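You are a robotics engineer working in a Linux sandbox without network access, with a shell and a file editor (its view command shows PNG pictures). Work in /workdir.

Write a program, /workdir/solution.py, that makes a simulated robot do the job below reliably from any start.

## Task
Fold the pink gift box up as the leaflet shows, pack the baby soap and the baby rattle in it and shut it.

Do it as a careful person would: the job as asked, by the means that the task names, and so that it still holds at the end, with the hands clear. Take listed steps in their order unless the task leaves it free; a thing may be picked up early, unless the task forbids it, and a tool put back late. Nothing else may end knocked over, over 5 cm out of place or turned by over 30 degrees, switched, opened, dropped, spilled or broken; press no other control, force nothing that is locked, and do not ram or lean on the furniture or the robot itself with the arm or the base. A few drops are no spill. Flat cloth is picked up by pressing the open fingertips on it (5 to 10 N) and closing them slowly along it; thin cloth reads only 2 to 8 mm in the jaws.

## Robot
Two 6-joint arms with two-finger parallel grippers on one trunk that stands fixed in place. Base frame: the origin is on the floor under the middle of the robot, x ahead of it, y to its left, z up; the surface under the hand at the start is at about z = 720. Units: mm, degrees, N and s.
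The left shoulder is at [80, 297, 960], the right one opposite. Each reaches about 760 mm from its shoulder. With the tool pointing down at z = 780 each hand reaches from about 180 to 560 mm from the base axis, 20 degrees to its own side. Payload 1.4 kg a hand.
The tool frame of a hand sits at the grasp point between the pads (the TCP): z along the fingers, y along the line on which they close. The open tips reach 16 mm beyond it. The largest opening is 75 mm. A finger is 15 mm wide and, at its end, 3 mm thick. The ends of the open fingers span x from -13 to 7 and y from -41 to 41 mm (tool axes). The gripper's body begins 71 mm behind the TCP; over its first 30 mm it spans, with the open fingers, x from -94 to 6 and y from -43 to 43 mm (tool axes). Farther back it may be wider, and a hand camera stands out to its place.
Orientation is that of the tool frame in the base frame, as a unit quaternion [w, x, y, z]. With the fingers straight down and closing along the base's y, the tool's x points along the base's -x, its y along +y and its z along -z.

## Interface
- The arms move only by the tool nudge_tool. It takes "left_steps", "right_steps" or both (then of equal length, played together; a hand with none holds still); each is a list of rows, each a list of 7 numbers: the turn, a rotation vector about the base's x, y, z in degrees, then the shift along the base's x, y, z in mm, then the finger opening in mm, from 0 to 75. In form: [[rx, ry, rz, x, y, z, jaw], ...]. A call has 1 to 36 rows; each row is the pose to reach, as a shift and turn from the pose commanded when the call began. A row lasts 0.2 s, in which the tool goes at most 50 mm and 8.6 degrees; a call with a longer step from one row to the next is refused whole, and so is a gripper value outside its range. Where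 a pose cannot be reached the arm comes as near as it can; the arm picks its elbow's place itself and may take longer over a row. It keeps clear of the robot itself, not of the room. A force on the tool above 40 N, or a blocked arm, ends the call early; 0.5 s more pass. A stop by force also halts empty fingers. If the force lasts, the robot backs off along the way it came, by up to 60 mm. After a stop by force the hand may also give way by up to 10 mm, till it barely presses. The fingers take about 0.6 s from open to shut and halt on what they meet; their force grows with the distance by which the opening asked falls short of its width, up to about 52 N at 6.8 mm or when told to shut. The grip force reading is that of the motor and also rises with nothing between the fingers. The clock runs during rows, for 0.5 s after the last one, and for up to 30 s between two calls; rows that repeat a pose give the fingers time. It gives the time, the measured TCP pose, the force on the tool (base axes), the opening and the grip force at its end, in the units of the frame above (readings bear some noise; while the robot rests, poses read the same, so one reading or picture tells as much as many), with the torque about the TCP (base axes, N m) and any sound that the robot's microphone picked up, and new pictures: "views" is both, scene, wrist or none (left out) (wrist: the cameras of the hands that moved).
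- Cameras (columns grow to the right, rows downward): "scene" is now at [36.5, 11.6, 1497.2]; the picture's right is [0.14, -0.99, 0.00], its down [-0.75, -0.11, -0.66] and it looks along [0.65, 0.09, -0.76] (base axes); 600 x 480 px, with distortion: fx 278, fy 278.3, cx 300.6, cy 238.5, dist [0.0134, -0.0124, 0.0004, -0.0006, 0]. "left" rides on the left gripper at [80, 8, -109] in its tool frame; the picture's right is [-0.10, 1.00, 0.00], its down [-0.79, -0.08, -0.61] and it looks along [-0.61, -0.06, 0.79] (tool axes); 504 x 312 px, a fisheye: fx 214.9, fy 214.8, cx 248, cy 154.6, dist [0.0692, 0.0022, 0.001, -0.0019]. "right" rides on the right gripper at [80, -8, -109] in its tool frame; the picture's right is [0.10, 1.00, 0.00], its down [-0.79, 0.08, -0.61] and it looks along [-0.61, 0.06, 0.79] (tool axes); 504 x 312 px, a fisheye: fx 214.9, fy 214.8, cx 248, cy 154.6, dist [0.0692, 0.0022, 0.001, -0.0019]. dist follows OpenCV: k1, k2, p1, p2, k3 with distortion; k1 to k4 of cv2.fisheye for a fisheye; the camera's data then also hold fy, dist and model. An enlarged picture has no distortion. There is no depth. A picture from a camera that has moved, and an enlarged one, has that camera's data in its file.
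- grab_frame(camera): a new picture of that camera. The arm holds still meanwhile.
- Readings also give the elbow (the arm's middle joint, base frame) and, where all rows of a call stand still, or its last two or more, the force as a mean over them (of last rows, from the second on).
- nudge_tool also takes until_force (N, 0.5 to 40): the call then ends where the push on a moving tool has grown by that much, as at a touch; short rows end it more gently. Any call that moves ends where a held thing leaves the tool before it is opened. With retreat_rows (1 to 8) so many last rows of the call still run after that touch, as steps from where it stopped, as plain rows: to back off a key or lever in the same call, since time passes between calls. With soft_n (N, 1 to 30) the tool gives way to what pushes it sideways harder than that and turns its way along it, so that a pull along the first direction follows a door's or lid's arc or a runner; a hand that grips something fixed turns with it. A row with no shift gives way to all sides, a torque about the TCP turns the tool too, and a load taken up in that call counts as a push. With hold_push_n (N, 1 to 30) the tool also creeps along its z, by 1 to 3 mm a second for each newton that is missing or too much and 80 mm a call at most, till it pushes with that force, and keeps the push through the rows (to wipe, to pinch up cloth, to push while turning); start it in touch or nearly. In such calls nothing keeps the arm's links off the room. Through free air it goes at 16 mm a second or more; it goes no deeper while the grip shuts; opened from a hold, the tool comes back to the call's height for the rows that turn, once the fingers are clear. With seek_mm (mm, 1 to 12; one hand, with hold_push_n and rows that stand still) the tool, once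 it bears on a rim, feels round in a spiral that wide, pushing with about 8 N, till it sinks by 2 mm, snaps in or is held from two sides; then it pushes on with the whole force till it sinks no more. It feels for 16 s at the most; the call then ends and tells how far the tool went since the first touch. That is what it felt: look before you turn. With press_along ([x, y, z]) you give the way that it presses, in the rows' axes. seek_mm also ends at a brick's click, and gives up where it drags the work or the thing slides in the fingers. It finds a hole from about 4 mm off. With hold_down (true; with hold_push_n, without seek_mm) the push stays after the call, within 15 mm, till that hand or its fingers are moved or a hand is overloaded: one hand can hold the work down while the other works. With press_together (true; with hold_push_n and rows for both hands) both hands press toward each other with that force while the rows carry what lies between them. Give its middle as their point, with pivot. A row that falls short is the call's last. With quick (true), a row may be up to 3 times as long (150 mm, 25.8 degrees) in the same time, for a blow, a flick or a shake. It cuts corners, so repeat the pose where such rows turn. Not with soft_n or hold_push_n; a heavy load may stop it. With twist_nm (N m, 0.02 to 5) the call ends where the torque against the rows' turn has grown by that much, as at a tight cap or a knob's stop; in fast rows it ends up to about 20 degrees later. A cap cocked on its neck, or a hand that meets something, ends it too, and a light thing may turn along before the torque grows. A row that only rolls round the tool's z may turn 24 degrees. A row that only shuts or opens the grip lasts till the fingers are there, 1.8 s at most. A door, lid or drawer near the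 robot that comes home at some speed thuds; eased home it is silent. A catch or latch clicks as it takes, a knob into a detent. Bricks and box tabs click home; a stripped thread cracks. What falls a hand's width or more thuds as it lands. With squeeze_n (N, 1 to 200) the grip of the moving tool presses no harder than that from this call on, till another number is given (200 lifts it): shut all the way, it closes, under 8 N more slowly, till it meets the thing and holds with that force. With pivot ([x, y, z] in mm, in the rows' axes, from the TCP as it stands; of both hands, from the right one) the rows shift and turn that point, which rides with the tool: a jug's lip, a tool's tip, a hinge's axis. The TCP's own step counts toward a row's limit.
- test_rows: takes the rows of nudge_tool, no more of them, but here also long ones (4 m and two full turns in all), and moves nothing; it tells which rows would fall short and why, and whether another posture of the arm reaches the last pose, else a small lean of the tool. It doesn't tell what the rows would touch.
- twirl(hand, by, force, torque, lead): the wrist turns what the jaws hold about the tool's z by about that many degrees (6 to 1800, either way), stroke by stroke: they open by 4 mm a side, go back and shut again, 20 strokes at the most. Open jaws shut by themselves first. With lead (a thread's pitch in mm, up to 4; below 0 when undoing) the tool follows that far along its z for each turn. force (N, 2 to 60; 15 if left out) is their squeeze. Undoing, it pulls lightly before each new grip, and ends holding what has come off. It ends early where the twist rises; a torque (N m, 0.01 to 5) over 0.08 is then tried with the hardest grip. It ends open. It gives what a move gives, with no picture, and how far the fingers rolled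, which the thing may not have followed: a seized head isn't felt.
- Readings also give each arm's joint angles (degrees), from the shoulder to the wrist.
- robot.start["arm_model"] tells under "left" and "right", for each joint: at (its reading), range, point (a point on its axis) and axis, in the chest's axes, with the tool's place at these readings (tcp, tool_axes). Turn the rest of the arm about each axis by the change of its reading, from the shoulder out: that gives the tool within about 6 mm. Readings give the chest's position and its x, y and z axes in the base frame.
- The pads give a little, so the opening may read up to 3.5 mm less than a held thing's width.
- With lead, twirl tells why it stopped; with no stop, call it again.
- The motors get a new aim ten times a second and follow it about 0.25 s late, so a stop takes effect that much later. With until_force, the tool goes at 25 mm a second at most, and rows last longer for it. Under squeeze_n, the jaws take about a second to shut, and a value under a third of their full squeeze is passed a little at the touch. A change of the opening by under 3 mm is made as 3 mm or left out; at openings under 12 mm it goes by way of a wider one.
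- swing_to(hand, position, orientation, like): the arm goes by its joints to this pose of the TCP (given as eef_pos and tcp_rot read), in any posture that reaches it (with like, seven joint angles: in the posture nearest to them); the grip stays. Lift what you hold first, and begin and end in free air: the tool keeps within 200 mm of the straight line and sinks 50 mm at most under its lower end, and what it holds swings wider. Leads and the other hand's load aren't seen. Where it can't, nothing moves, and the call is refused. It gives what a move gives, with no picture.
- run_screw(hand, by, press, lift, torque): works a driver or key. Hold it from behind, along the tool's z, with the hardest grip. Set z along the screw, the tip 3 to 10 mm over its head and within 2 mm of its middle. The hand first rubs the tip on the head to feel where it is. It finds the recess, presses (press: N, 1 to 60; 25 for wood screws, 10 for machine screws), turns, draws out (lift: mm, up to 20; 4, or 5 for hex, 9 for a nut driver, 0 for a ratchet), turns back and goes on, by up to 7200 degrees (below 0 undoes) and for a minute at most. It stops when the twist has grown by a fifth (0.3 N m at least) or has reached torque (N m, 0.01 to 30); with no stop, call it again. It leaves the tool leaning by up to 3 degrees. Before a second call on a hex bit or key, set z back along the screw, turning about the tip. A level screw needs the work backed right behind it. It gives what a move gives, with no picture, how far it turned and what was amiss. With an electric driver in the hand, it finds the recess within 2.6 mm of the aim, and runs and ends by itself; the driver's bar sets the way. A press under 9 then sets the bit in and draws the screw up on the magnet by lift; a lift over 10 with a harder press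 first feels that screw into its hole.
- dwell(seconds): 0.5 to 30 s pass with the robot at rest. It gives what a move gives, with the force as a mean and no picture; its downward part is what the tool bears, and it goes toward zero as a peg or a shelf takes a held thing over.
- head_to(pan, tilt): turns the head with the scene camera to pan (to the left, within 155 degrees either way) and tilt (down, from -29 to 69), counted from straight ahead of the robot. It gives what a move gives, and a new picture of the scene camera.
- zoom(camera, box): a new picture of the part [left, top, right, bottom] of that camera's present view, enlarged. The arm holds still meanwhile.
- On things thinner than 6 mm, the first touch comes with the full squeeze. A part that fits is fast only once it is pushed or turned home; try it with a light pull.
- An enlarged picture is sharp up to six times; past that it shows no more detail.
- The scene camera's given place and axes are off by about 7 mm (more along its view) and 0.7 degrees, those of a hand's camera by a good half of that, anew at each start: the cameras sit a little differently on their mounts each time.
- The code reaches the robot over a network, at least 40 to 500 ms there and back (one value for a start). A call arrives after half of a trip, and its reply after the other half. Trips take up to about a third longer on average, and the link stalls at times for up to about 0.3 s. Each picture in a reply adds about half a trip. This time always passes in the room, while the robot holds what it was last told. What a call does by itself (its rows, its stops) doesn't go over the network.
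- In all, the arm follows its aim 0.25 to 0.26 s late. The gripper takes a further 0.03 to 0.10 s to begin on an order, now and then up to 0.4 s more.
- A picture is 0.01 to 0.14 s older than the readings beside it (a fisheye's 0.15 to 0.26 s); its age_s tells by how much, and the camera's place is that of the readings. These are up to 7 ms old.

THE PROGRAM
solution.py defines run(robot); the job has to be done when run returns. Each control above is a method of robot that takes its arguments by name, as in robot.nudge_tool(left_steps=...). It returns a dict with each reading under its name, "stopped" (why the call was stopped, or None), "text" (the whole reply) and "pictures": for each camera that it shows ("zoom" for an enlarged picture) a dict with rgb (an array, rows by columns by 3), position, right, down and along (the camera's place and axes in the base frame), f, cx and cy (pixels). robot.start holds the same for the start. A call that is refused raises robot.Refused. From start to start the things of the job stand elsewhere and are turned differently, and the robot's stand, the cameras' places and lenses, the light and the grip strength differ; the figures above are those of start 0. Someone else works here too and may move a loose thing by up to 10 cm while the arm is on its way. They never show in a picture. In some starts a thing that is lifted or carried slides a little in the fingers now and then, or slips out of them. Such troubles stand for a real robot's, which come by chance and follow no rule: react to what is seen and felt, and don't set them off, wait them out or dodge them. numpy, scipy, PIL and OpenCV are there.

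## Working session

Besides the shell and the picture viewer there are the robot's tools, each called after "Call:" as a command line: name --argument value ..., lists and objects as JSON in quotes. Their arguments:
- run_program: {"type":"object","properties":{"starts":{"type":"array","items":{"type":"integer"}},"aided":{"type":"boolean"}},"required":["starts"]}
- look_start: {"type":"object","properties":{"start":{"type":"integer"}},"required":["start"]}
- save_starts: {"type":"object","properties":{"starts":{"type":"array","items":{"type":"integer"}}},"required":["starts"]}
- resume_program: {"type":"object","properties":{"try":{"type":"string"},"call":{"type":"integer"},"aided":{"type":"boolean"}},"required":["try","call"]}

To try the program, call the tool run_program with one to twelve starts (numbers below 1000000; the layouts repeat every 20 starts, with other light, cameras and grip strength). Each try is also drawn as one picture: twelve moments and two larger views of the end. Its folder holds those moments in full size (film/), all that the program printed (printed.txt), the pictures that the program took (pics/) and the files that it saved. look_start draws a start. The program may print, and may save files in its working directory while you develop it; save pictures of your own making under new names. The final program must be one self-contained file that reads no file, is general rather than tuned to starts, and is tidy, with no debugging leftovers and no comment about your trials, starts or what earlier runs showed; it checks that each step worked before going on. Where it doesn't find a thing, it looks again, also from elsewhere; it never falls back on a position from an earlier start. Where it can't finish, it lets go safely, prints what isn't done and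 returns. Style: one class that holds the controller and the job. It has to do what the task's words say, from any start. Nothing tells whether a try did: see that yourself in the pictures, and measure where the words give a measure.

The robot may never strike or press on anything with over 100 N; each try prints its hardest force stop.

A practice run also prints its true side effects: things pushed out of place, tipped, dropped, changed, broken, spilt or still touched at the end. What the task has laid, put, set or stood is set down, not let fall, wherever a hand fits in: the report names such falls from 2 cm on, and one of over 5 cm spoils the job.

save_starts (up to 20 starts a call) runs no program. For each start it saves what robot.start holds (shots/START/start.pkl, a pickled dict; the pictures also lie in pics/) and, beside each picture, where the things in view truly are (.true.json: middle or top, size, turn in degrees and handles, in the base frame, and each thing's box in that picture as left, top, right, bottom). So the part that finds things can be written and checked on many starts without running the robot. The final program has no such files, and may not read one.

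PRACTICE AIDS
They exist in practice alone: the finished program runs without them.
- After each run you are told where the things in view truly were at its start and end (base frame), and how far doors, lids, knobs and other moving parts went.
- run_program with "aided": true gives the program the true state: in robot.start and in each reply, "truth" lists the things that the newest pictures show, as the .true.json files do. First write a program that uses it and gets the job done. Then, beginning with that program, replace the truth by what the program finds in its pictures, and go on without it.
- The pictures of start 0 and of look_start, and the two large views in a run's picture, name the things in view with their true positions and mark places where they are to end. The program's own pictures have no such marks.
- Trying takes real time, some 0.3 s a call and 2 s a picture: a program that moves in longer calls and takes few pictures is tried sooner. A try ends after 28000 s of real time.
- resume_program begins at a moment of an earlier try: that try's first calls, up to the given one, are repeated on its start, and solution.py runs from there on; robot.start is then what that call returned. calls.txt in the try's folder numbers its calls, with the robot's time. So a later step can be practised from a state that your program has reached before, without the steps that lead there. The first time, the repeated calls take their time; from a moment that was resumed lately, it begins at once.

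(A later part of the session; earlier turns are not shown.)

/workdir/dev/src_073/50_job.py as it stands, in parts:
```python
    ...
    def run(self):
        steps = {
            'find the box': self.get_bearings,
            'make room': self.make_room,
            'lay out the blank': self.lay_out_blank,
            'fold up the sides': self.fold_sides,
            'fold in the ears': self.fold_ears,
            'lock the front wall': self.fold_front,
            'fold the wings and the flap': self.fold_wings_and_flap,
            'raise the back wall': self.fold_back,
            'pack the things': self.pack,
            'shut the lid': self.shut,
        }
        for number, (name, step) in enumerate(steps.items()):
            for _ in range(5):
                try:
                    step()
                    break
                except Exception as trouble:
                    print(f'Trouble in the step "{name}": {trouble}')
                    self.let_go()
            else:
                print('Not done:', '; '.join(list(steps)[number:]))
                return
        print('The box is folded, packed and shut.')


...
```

```bash
cd /workdir && cat src/20_sight.py; cat dev/ends.py; cat dev/pic.py; cat b2.sh
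```

```text
    # Seeing the box

    def camera(self, hand=None, window=None):
        """A new picture of a hand's camera or else the scene camera, with its calibrated place."""
        name = hand.name if hand else 'scene'
        if window is None:
            picture = self.robot.grab_frame(camera=name)['pictures'][name]
        else:
            picture = self.robot.zoom(camera=name, box=[int(v) for v in window])['pictures']['zoom']
        if hand:
            p, R = self.felt_pose(hand)
            p, R = p + R @ hand.mount[0], R @ hand.mount[1]
        else:
            p = picture['position'] + self.head_shift
            R = self.head_turn @ squared_up([picture[key] for key in ('right', 'down', 'along')])
        return self.developed(picture, p, R, hand)

    @staticmethod
    def developed(picture, p, R, hand):
        """A camera with its picture's pinkness and the part that the robot itself does not hide."""
        rgb = cv2.GaussianBlur(picture['rgb'].astype(np.float32), (0, 0), 0.8)
        pink, bright = rgb @ np.float32([1, -2, 1]), rgb.max(2)
        black = (bright < 0.37 * np.percentile(bright, 85)) & (pink < 12)
        black = cv2.morphologyEx(black.astype(np.uint8), cv2.MORPH_OPEN, np.ones((6, 6), np.uint8))
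        clear = 1 - cv2.dilate(black, np.ones((7, 7), np.uint8), borderValue=1).astype(np.float32)
        camera = SimpleNamespace(p=p, R=R, lens=picture, rgb=rgb, pink=pink, clear=clear, hand=hand)
        if not hand:
            cv2.fillPoly(clear, [np.round(project(camera, UNDER_CHEST)).astype(np.int32)], 0)
        return camera

    def close_up(self, points, margin=8):
        """An enlarged scene picture that holds the points."""
        pixels = project(self.overview, np.reshape(points, (-1, 3)))
        middle, half = (pixels.max(0) + pixels.min(0)) / 2, np.ptp(pixels, axis=0) / 2 + margin
        size = np.array(self.overview.pink.shape[::-1])
        half = size * np.clip(max(half / size), 1 / 12, 1 / 2)
        middle = np.clip(middle, half, size - half)
        return self.camera(window=np.r_[middle - half, middle + half])

    def find_box(self, camera):
        """Search the table for the box's outline; gives its x, y and turn."""
        step, reach = 4.0, 320
        grid = table_grid((150 - reach, 700 + reach), (-400 - reach, 400 + reach), step, CARD)
        pixels = project(camera, grid)
        pink = sample(np.clip(camera.pink / PINK - 1, -1, 1) * camera.clear, pixels)
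        pink *= (grid - camera.p) @ camera.R[:, 2] > 0
        guess = self.place if self.place is not None else [400, 0]
        best = -np.inf, None
        for yaw in range(0, 360, 3):
            shape = np.zeros((int(2 * reach / step),) * 2, np.uint8)
            for points in corners(panel_frames([*guess[:2], yaw], self.angles)):
                rays = points - camera.p
                shadow = camera.p + rays * (TABLE + CARD - camera.p[2]) / rays[:, 2:]
                cells = (shadow[:, :2] - guess[:2] + reach) / step
                cv2.fillPoly(shape, [np.round(cells[:, ::-1]).astype(np.int32)], 1)
            template = 2 * shape.astype(np.float32) - cv2.dilate(shape, np.ones((13, 13), np.uint8))
            score = cv2.matchTemplate(pink, template, cv2.TM_CCORR) / abs(template).sum()
            score -= 0 if self.place is None else abs(wrap(yaw - self.place[2])) / 1000
            cell = np.unravel_index(score.argmax(), score.shape)
            if score[cell] > best[0]:
                best = score[cell], np.r_[grid[cell][:2] + reach, yaw]
        return best[1]

    def fit(self, cameras, reaches, slack, loose=(), camera_slack=None):
        """Fit the box's place, its angles and the cameras' places to the cut edges in the pictures.

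        `slack` is how far the box may be from where it is thought to be, `loose` the same for
        panels' angles, `camera_slack` for the cameras (mm, degrees). Gives the share of the
        edges in view that were found, and the information on all unknowns.
        """
        loose = dict(loose)
        spread = [slack, slack, slack / 2] + [loose.get(name, 0.01) for name in PANELS]
        for camera in cameras:
            spread += list(np.repeat(camera_slack or ((1.5, 0.4) if camera.hand else (0.01, 0.001)), 3))
        prior, moved, first = 1 / np.square(spread), np.zeros(len(spread)), 3 + len(PANELS)
        for reach in reaches:
            frames = panel_frames(self.place, self.angles)
            blocks, misses, looked = [], [], 0
            for k, camera in enumerate(cameras):
                points, number, pixels, normals, found = match_edges(camera, frames, reach)
                points, number, pixels, normals = (v[found] for v in (points, number, pixels, normals))
                miss, *shifted = (((project(camera, points + shift) - pixels) * normals).sum(1)
                                  for shift in np.r_[[ZERO], np.eye(3) * 0.01])
                slope = (np.array(shifted) - miss).T / 0.01
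                block = np.zeros((len(miss), len(spread)))
                block[:, :2] = slope[:, :2]
                block[:, 2] = np.radians(np.cross(points - frames[1][0], slope)[:, 2])
                for j, (panel, R, t) in enumerate(zip(PANELS.values(), *frames)):
                    moment = np.cross(points - R @ panel.pivot - t, slope) @ R @ panel.axis
                    block[:, 3 + j] = np.radians(moment) * MOVES[number, j]
                block[:, first + 6 * k:][:, :6] = -np.c_[slope, np.radians(np.cross(points - camera.p, slope))]
                blocks.append(block)
                misses.append(miss)
                looked += len(found)
            J, miss, scale, step = np.vstack(blocks), np.concatenate(misses), max(0.6, reach / 4), 0 * moved
            for _ in range(5):
                weight = 0.25 / (scale ** 2 + (miss + J @ step) ** 2)
                information = J.T @ (J * weight[:, None]) + np.diag(prior)
                step = -np.linalg.solve(information, J.T @ (weight * miss) + prior * moved)
            moved += step
            self.place = self.place + step[:3]
            self.angles = {name: angle + change for (name, angle), change in zip(self.angles.items(), step[3:])}
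            for camera, change in zip(cameras, step[first:].reshape(-1, 6)):
                camera.p, camera.R = camera.p + change[:3], turn(*change[3:]) @ camera.R
        return np.sum(abs(miss + J @ step) < 1) / max(looked, 20), information

    def scan(self, cameras, unsure):
        """Try each unsure panel at all angles in its range, and keep the one that the pictures bear out."""
        for name, (low, high) in unsure.items():
            later = [k for k, other in enumerate(PANELS) if other in unsure and name in lineage(other)[1:]]
            own = MOVES[:, list(PANELS).index(name)] & ~MOVES[:, later].any(1)
            wanted = own[EDGES[:, 0].astype(int)]

            def support(angle):
                frames = panel_frames(self.place, {**self.angles, name: angle})
                return sum(edge_support(camera, frames, wanted) for camera in cameras)

            self.angles[name] = max(np.arange(low, high + 1, 2.0), key=support)

    def rough_angles(self):
        """The unsure angles' ranges, narrowed by the box's silhouette if a whole chain of panels is unsure."""
        chain = [name for name in ('front', 'top', 'back', 'lid') if name in self.unsure][-2:]
        if len(chain) < 2:
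            return self.unsure
        view, ranges = self.camera(), dict(self.unsure)

        def covered(angles):
            return pink_covered(view, panel_frames(self.place, {**self.angles, **dict(zip(chain, angles))}))

        for name, angle in zip(chain, max(product(*(np.linspace(*ranges[name], 24) for name in chain)), key=covered)):
            self.angles[name], ranges[name] = angle, np.clip([angle - 8, angle + 8], *ranges[name])
        return ranges

    def track(self, cameras, unsure, slack):
        """Bring the box's place and its unsure angles up to date; tells whether the pictures agree."""
        loose = {name: 3 for name, angle in self.angles.items() if abs(angle) > 1 or name in unsure}
        known = {name: angle for name, angle in self.angles.items() if name not in unsure}
        self.fit(cameras, (3 * slack, 2 * slack, 6, 4), slack, {**loose, **dict.fromkeys(unsure, 40)})
        self.angles.update(known)
        self.scan(cameras, unsure)
        share, _ = self.fit(cameras, (5, 3, 2, 2), slack, loose)
        self.angles.update(known)
        return share > 0.4

    def box_close_up(self, margin=8):
        return self.close_up(np.vstack(corners(panel_frames(self.place, self.angles))), margin)

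    def look(self, hand=None, slack=4):
        """Measure the box anew, with the panels for which `self.unsure` gives a range of angles."""
        self.wait(0.5)
        if not hand and self.angles['back'] > 5:
            self.unsure = {**self.unsure, **RAISED}
        place, angles = self.place, self.angles
        midway = {name: np.mean(limits) for name, limits in self.unsure.items()}
        for searches, guess in ((0, {}), (2, {}), (2, midway)):
            self.angles = {**angles, **guess}
            for _ in range(searches):
                self.place = self.find_box(self.camera())
                self.rough_angles()
            unsure = self.unsure if hand else self.rough_angles()
            cameras = [self.box_close_up(8 + 6 * searches)] + ([self.camera(hand)] if hand and not searches else [])
            if self.track(cameras, unsure, slack + 2 * searches):
                self.unsure = {}
                return
            self.place, self.angles = place, angles
        raise RuntimeError('the box is not to be seen as it should be')

    # Calibrating the cameras and the arms on the flat blank

    def calibrate_scene(self):
        for hand in self.hands:
            self.park(hand)
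        self.head_turn, self.head_shift = np.eye(3), ZERO
        for pan, tilt in ((0, 62), (15, 55), (-15, 55)):
            self.reply = self.robot.head_to(pan=pan, tilt=tilt)
            self.wait(0.5)
            self.overview, self.place = self.camera(), None
            self.place = self.find_box(self.overview)
            camera = self.box_close_up(12)
            p, R = camera.p, camera.R
            if self.fit([camera], (18, 10, 6, 4, 2, 2), 20, camera_slack=(6, 0.6))[0] > 0.5:
                self.head_turn, self.head_shift = camera.R @ R.T, camera.p - p
                return
        raise RuntimeError('the flat box is not to be seen')

    def survey(self, hand):
        """Note where the hand's camera truly is at these readings, by what it sees of the blank."""
        camera, place = self.camera(hand), self.place
        if not hand.views:
            seen = self.find_box(camera)
            about = turn(z=place[2] - seen[2])
            camera.p, camera.R = about @ (camera.p - [*seen[:2], 0]) + [*place[:2], 0], about @ camera.R
        share, information = self.fit([camera], (20, 14, 10, 6, 4, 3, 2, 2), 0.01, camera_slack=(20, 4))
        if share > 0.5:
            spread = np.linalg.inv(information)[-6:, -6:] + np.diag([0.5] * 3 + [0.02] * 3)
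            hand.views.append(SimpleNamespace(q=self.felt_joints(hand), p=camera.p, R=camera.R,
                                              weight=np.linalg.cholesky(np.linalg.inv(spread)).T))
            if len(hand.views) < 3:
                self.calibrate_hands()

    def sight_fingertips(self, hand):
        """Note where the hand's camera sees the ends of its own open fingers, which stay dark in all pictures."""
        picture = self.robot.zoom(camera=hand.name, box=[168, 100, 328, 200])['pictures']['zoom']
        bright = cv2.GaussianBlur(picture['rgb'].max(2).astype(np.float32), (0, 0), 0.8)
        hand.glimpses.append(np.minimum(bright / np.percentile(bright, 70), 1))
        bright, middle, ends = np.max(hand.glimpses, 0), np.array([picture['cx'], picture['cy']]), []
        for expected in tips_in_view(*hand.given_mount):
            (left, top), (right, bottom) = (np.maximum(middle + picture['f'] * (expected + reach), 0).astype(int)
                                            for reach in (-0.11, 0.12))
            window = bright[top:bottom, left:right]
            dark = (window < np.percentile(window, (1, 70)).mean()).astype(np.uint8)
            dark = cv2.morphologyEx(dark, cv2.MORPH_OPEN, np.ones((3, 3)))
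            _, labels, sizes, _ = cv2.connectedComponentsWithStats(dark)
            rows, columns = np.nonzero(labels == np.r_[0, sizes[1:, cv2.CC_STAT_AREA]].argmax())
            if rows.min() > 0:
                ends.append([left + columns[rows <= rows.min() + 4].mean(), top + rows.min()])
        hand.tips = (np.array(ends) - middle) / picture['f'] if len(ends) == 2 else None

    def calibrate_hands(self):
        """Solve for the arms' errors, the cameras' mounts and the scene camera's error on the table."""
        middle = np.array([*self.place[:2], 0])
        spread = [0.6] * 3 + [2.5] * 3 + [15] * 3 + [0.3, 0.5, 0.3] + [4] * 3 + [0.4] * 3

        def mount(hand, change):
            return hand.given_mount[0] + change[:3], hand.given_mount[1] @ turn(*change[3:])

        @cache
        def hand_misfit(number, own, scene):
            hand, own = self.hands[number], np.array(own)
            about, shift = turn(z=scene[2]), np.r_[scene[:2], 0]
            seat, tilt = mount(hand, own[12:])
            q = np.mean([view.q for view in hand.views] or [hand.home], 0)
            misses = [own / spread, (true_pose(hand, q, own[:12])[0] - forward(hand, q)[0]) / 5]
            if hand.tips is not None:
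                misses.append((tips_in_view(seat, tilt) - hand.tips).ravel() / 0.002)
            for view in hand.views:
                p, R = true_pose(hand, view.q, own[:12])
                misses.append(view.weight @ np.r_[p + R @ seat - about @ (view.p - middle) - middle - shift,
                                                  turn_of(R @ tilt @ (about @ view.R).T)])
            return np.concatenate(misses)

        def misfit(unknowns):
            return np.concatenate([unknowns[36:] / [12, 12, 0.7]] + [
                hand_misfit(k, tuple(unknowns[18 * k:][:18]), tuple(unknowns[36:])) for k in (0, 1)])

        unknowns = least_squares(misfit, np.zeros(39), loss='soft_l1', f_scale=2, ftol=1e-3,
                                 x_scale=spread * 2 + [12, 12, 0.7]).x
        about, shift = turn(z=unknowns[38]), np.r_[unknowns[36:38], 0]
        for hand, own in zip(self.hands, unknowns[:36].reshape(2, 18)):
            hand.error, hand.mount = own[:12], mount(hand, own[12:])
            hand.way = way(*true_pose(hand, hand.q), hand.way.jaw)
            for view in hand.views:
                view.p, view.R = about @ (view.p - middle) + middle + shift, about @ view.R
        eye = self.overview.lens['position']
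        self.head_shift = about @ (eye + self.head_shift - middle) + middle + shift - eye
        self.head_turn = about @ self.head_turn
        self.place = self.place + unknowns[36:]

    def calibrate(self, views):
        for hand in self.hands:
            for x, y, z, yaw, roll, pitch in SURVEY[:views]:
                R = turn(z=yaw * hand.side) @ DOWN @ turn(y=-pitch) @ turn(x=roll * hand.side)
                self.swing(hand, way([x, y * hand.side, TABLE + z], R, OPEN))
                self.wait(0.5)
                if len(hand.glimpses) < 5:
                    self.sight_fingertips(hand)
                self.survey(hand)
            self.park(hand)
        self.calibrate_hands()
        for hand in self.hands:
            if len(hand.views) < 3 or norm(hand.mount[0] - hand.given_mount[0]) > 18:
                raise RuntimeError(f'the pictures of the {hand.name} hand do not agree')

"""Montage per start: the box just before shutting, and at the end."""
import sys, glob, os
from PIL import Image, ImageDraw
run, out = sys.argv[1], sys.argv[2]
dirs = sorted(glob.glob(f'/workdir/runs/{run}_start*'))
if len(sys.argv) > 3:
    dirs = [d for d in dirs if d.split('start')[-1] in sys.argv[3:]]
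W, H = 330, 264
sheet = Image.new('RGB', (4 * W, H * ((len(dirs) + 1) // 2)))
for k, d in enumerate(dirs):
    pics = sorted(glob.glob(d + '/pics/*.png'), key=lambda p: int(os.path.basename(p).split('_')[0]))
    kinds = [os.path.basename(p).split('_')[1][:-4] for p in pics]
    scenes = [i for i, c in enumerate(kinds) if c == 'scene']
    before, end = pics[scenes[-2] + 1], pics[-1]
    for j, p in enumerate((before, end)):
        im = Image.open(p).convert('RGB').resize((W, H), Image.LANCZOS)
        ImageDraw.Draw(im).text((4, 4), d.split('_')[-1] + ' ' + os.path.basename(p), fill=(0, 0, 255))
        sheet.paste(im, ((2 * (k % 2) + j) * W, (k // 2) * H))
sheet.save(out)
"""Helpers to run the current source on saved pictures (cameras as given, uncalibrated)."""
import glob, json, os, types, numpy as np
from PIL import Image
S = types.ModuleType('sol')
exec(''.join(open(f).read() for f in sorted(glob.glob('/workdir/src/*.py'))), S.__dict__)
THINGS = {n: S.SimpleNamespace(**{**t, 'outline': S.rim(np.array(S.mirrored(t['outline']), float))}, place=None)
          for n, t in (('soap', S.SOAP), ('rattle', S.RATTLE))}
def cam(path):
    d = json.load(open(path[:-3] + 'json'))
    d['rgb'] = np.array(Image.open(path).convert('RGB'))
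    return S.GiftBoxJob.developed(d, np.array(d['position']), S.squared_up([d[k] for k in ('right', 'down', 'along')]),
                                  True if d['position'][2] < 1300 else None)
def contrast(camera, thing, middle, reach):
    grid = S.table_grid(*np.add.outer(middle, [-reach, reach]), 1, S.THINGS_TOP)
    pixels = S.project(camera, grid)
    rgb = S.sample(camera.rgb, pixels)
    tint = thing.tint(*np.moveaxis(rgb, 2, 0)) / (rgb.max(2) + 1)
    tint[S.sample(camera.clear, pixels) < 0.99] = np.nan
    inner, outer = (np.array([np.roll(tint, np.round(radius * S.heading(angle)).astype(int), (0, 1))
                              for angle in range(0, 360, 20)]) for radius in thing.mark + np.array([-2.5, 2.5]))
    return grid, np.sort(np.nan_to_num(inner - outer), 0)[2:9].mean(0)
#!/bin/bash
cd /workdir; ./b.sh src/*.py dev/rec.py dev/trace.py "$@"
```

```bash
cd /workdir && python3 dev/ends.py 073 pics/e73a.png 152 153 155 156 157 158 && python3 dev/ends.py 073 pics/e73b.png 159 161 164 166 167 154 && sed -n '785,830p' runs/073_start154/calls.txt | cut -c1-220; ls runs/073_start154/pics | sed -n '/^8[4-9]/p' | grep png | tr '\n' ' '
```

```text
785 1314.1 s nudge_tool
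786 1317.1 s nudge_tool
787 1318.5 s nudge_tool
788 1319.9 s nudge_tool
789 1321.7 s nudge_tool
790 1326.3 s nudge_tool
791 1328.1 s nudge_tool
792 1329.5 s nudge_tool
793 1330.9 s nudge_tool
794 1331.9 s nudge_tool
795 1334.1 s nudge_tool
796 1335.7 s nudge_tool
797 1337.0 s nudge_tool
798 1340.4 s nudge_tool
799 1341.5 s dwell
800 1341.6 s grab_frame
801 1342.2 s zoom
802 1342.4 s zoom
803 1342.5 s zoom
804 1342.7 s zoom
805 1347.1 s nudge_tool
806 1349.6 s nudge_tool
807 1350.7 s dwell
808 1350.8 s grab_frame
809 1353.3 s nudge_tool
810 1354.6 s nudge_tool
811 1356.0 s nudge_tool
812 1357.4 s nudge_tool
813 1358.6 s nudge_tool
814 1361.6 s nudge_tool
815 1363.0 s nudge_tool
816 1364.3 s nudge_tool
817 1368.9 s nudge_tool
818 1370.2 s nudge_tool
819 1371.6 s nudge_tool
820 1372.4 s swing_to
821 1373.2 s nudge_tool
822 1374.0 s swing_to
823 1377.2 s nudge_tool
824 1378.2 s dwell
825 1378.3 s grab_frame
826 1378.9 s zoom
827 1379.1 s zoom
828 1379.2 s zoom
829 1379.4 s zoom
830 1379.6 s zoom
840_left.png 860_scene.png 861_zoom.png 862_zoom.png 863_zoom.png 864_zoom.png 868_right.png 885_scene.png 886_zoom.png 887_zoom.png 888_zoom.png 889_zoom.png 890_zoom.png 891_zoom.png 894_right.png 898_right.png 
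```

View /workdir/pics/e73a.png

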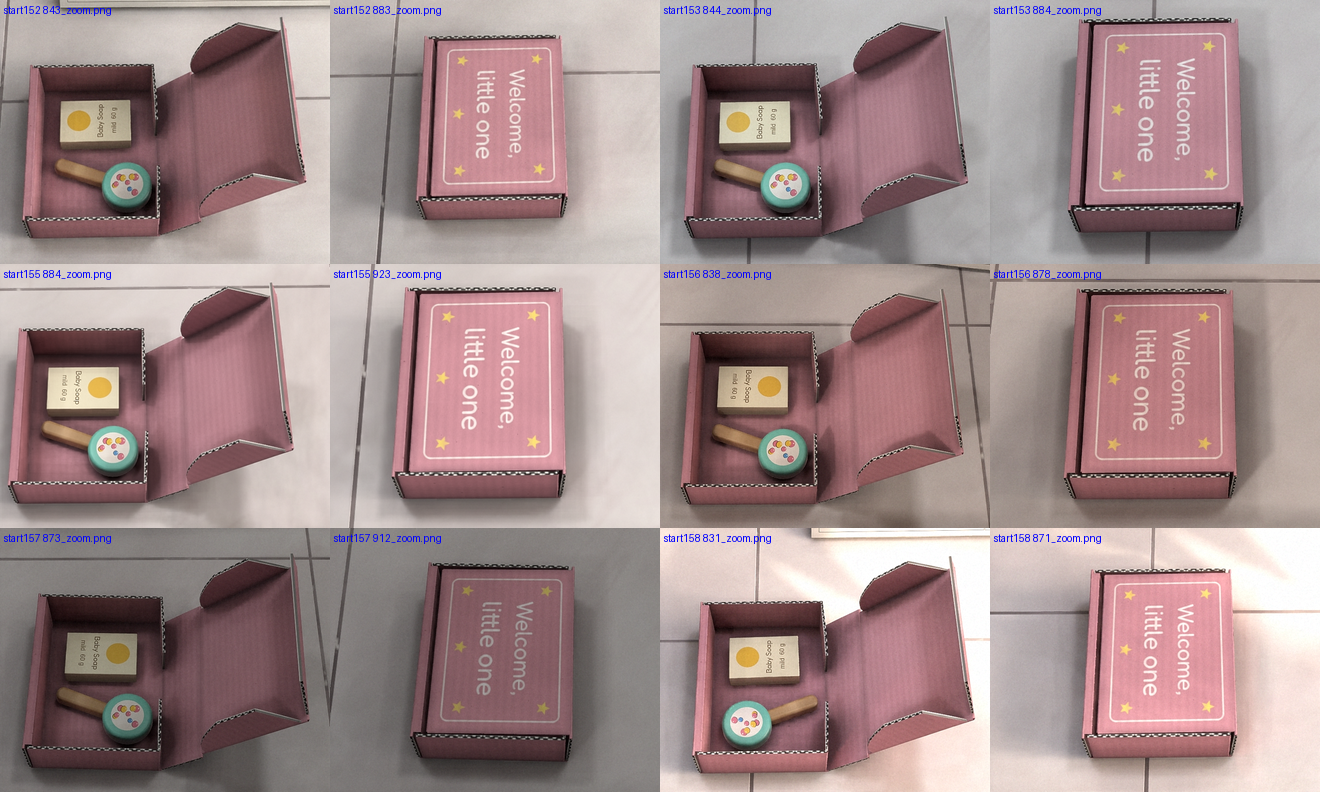

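View /workdir/pics/e73b.png

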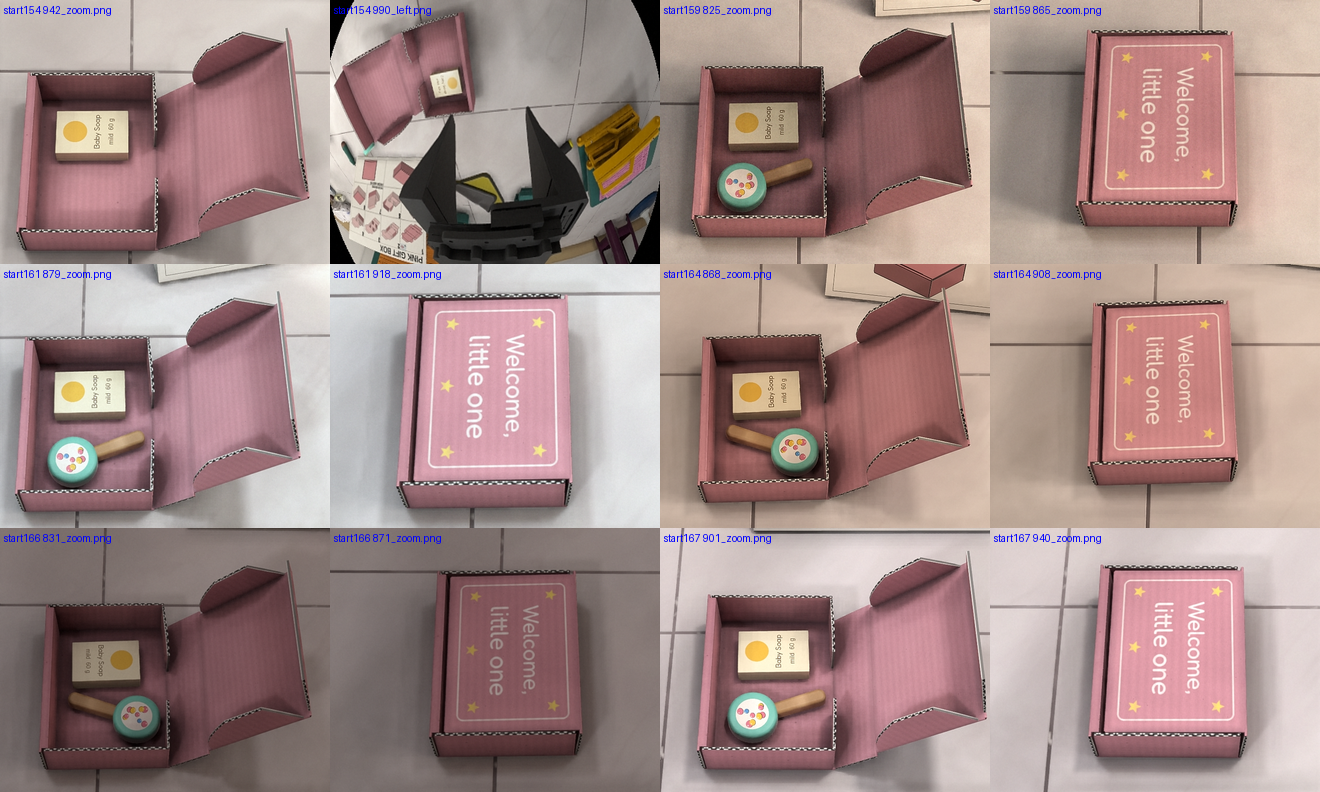

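```bash
cd /workdir && python3 - <<'E'
from PIL import Image, ImageDraw
names=['864_zoom','868_right','888_zoom','889_zoom','894_right','898_right']
sheet=Image.new('RGB',(1500,840))
for k,n in enumerate(names):
    im=Image.open(f'runs/073_start154/pics/{n}.png').convert('RGB')
    s=min(500/im.width,420/im.height)
    im=im.resize((int(im.width*s),int(im.height*s)),Image.LANCZOS)
    ImageDraw.Draw(im).text((4,4),n,fill=(0,0,255))
    sheet.paste(im,((k%3)*500,(k//3)*420))
sheet.save('pics/x154.png')
E
```

```text
(no output)
```

View /workdir/pics/x154.png

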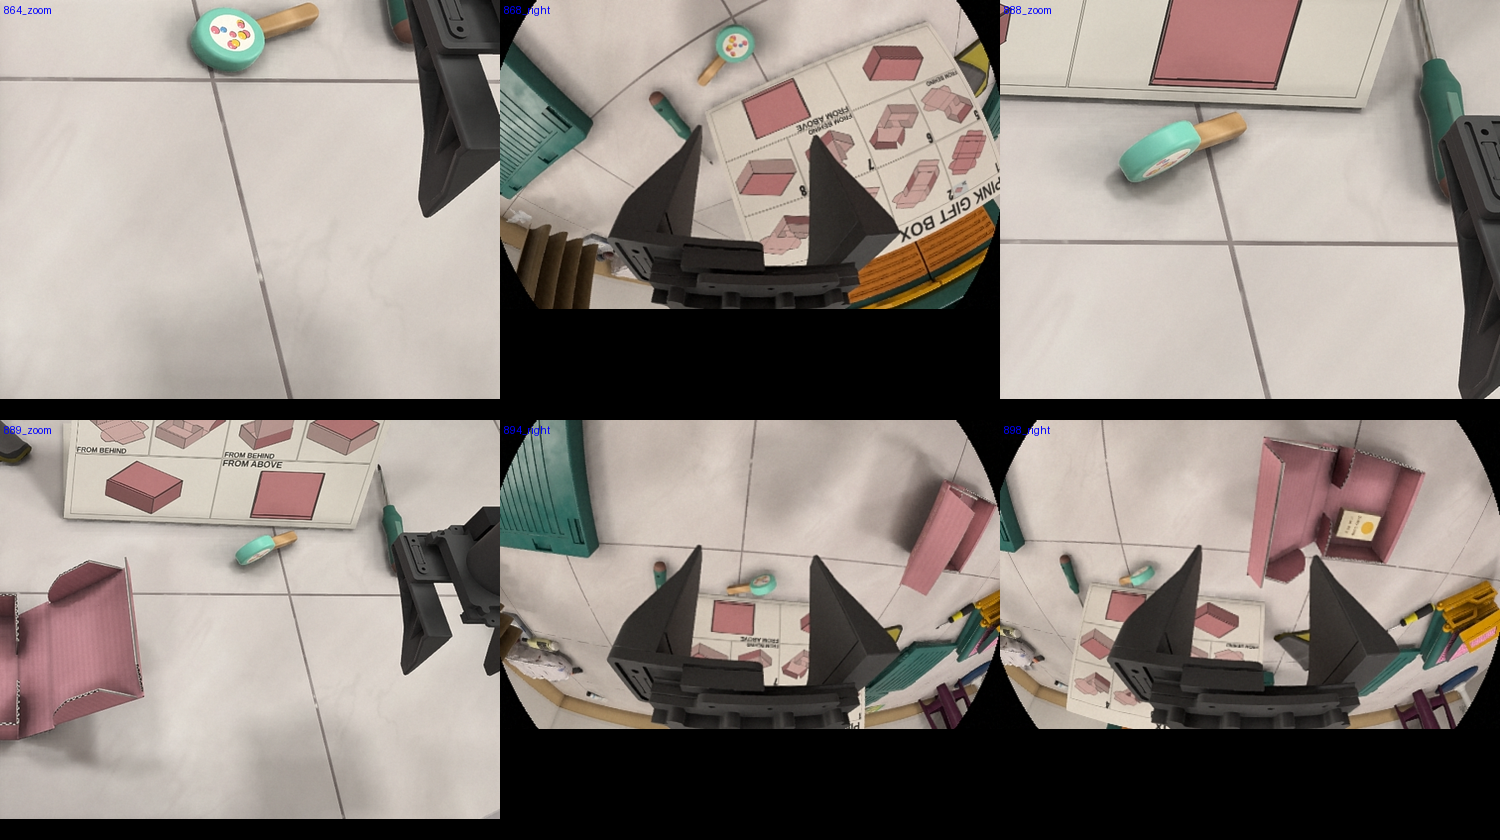

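```bash
cd /workdir && for d in runs/06[2-9]_* runs/07[0-3]_*; do if grep -qE "Trouble.*(make room|pack the things)" $d/printed.txt; then echo "== $(basename $d)"; grep -E "Trouble.*(make room|pack the things)" $d/printed.txt | sed 's/; the commanded pose.*//; s/Trouble in the step //' | cut -c1-120 | head -5; fi; done; ls -d runs/06[2-9]_* runs/07[0-3]_* | wc -l
```

```text
== 062_start51
"pack the things": the things do not lie in the box
"pack the things": the things do not lie in the box
== 062_start55
"make room": stopped in row 2 (right hand): the held thing left the tool
"pack the things": the baby soap is not between the fingers
"pack the things": stopped in row 4 (right hand): the held thing left the tool
== 062_start56
"make room": the fingers have not got down beside the baby rattle
"make room": the fingers have not got down beside the baby rattle
"make room": the fingers have not got down beside the baby rattle
"make room": the fingers have not got down beside the baby rattle
"make room": the fingers have not got down beside the baby rattle
== 064_start208
"make room": the fingers have not got down beside the baby rattle
== 065_start212
"pack the things": the baby rattle is not between the fingers
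== 065_start218
"pack the things": stopped in row 4 (left hand): the held thing left the tool
== 066_start101
"make room": the fingers have not got down beside the baby soap
== 066_start102
"make room": stopped in row 2 (left hand): the held thing left the tool
== 066_start104
"pack the things": the baby soap is not between the fingers
== 066_start106
"make room": the baby soap is not between the fingers
== 066_start107
"make room": the baby soap is not between the fingers
== 067_start115
"pack the things": the baby rattle is not between the fingers
"pack the things": stopped in row 4 (right hand): the force on the tool passed its limit at 43 N (the readings are from 
== 067_start117
"make room": the baby soap is not between the fingers
== 067_start123
"make room": the baby rattle is not between the fingers
== 067_start127
"pack the things": the things do not lie in the box
"pack the things": the things do not lie in the box
"pack the things": the things do not lie in the box
"pack the things": the things do not lie in the box
"pack the things": the things do not lie in the box
== 068_start112
"pack the things": stopped in row 4 (right hand): the force on the tool passed its limit at 40 N (the readings are from 
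== 068_start127
"pack the things": the baby rattle is not between the fingers
== 069_start105
"make room": the baby rattle is not between the fingers
== 073_start154
"make room": the baby soap is not between the fingers
"make room": stopped in row 2 (left hand): the held thing left the tool
"pack the things": stopped in row 14 (right hand): the held thing left the tool
"pack the things": the baby rattle is not to be seen
"pack the things": the baby rattle is not to be seen
106
```

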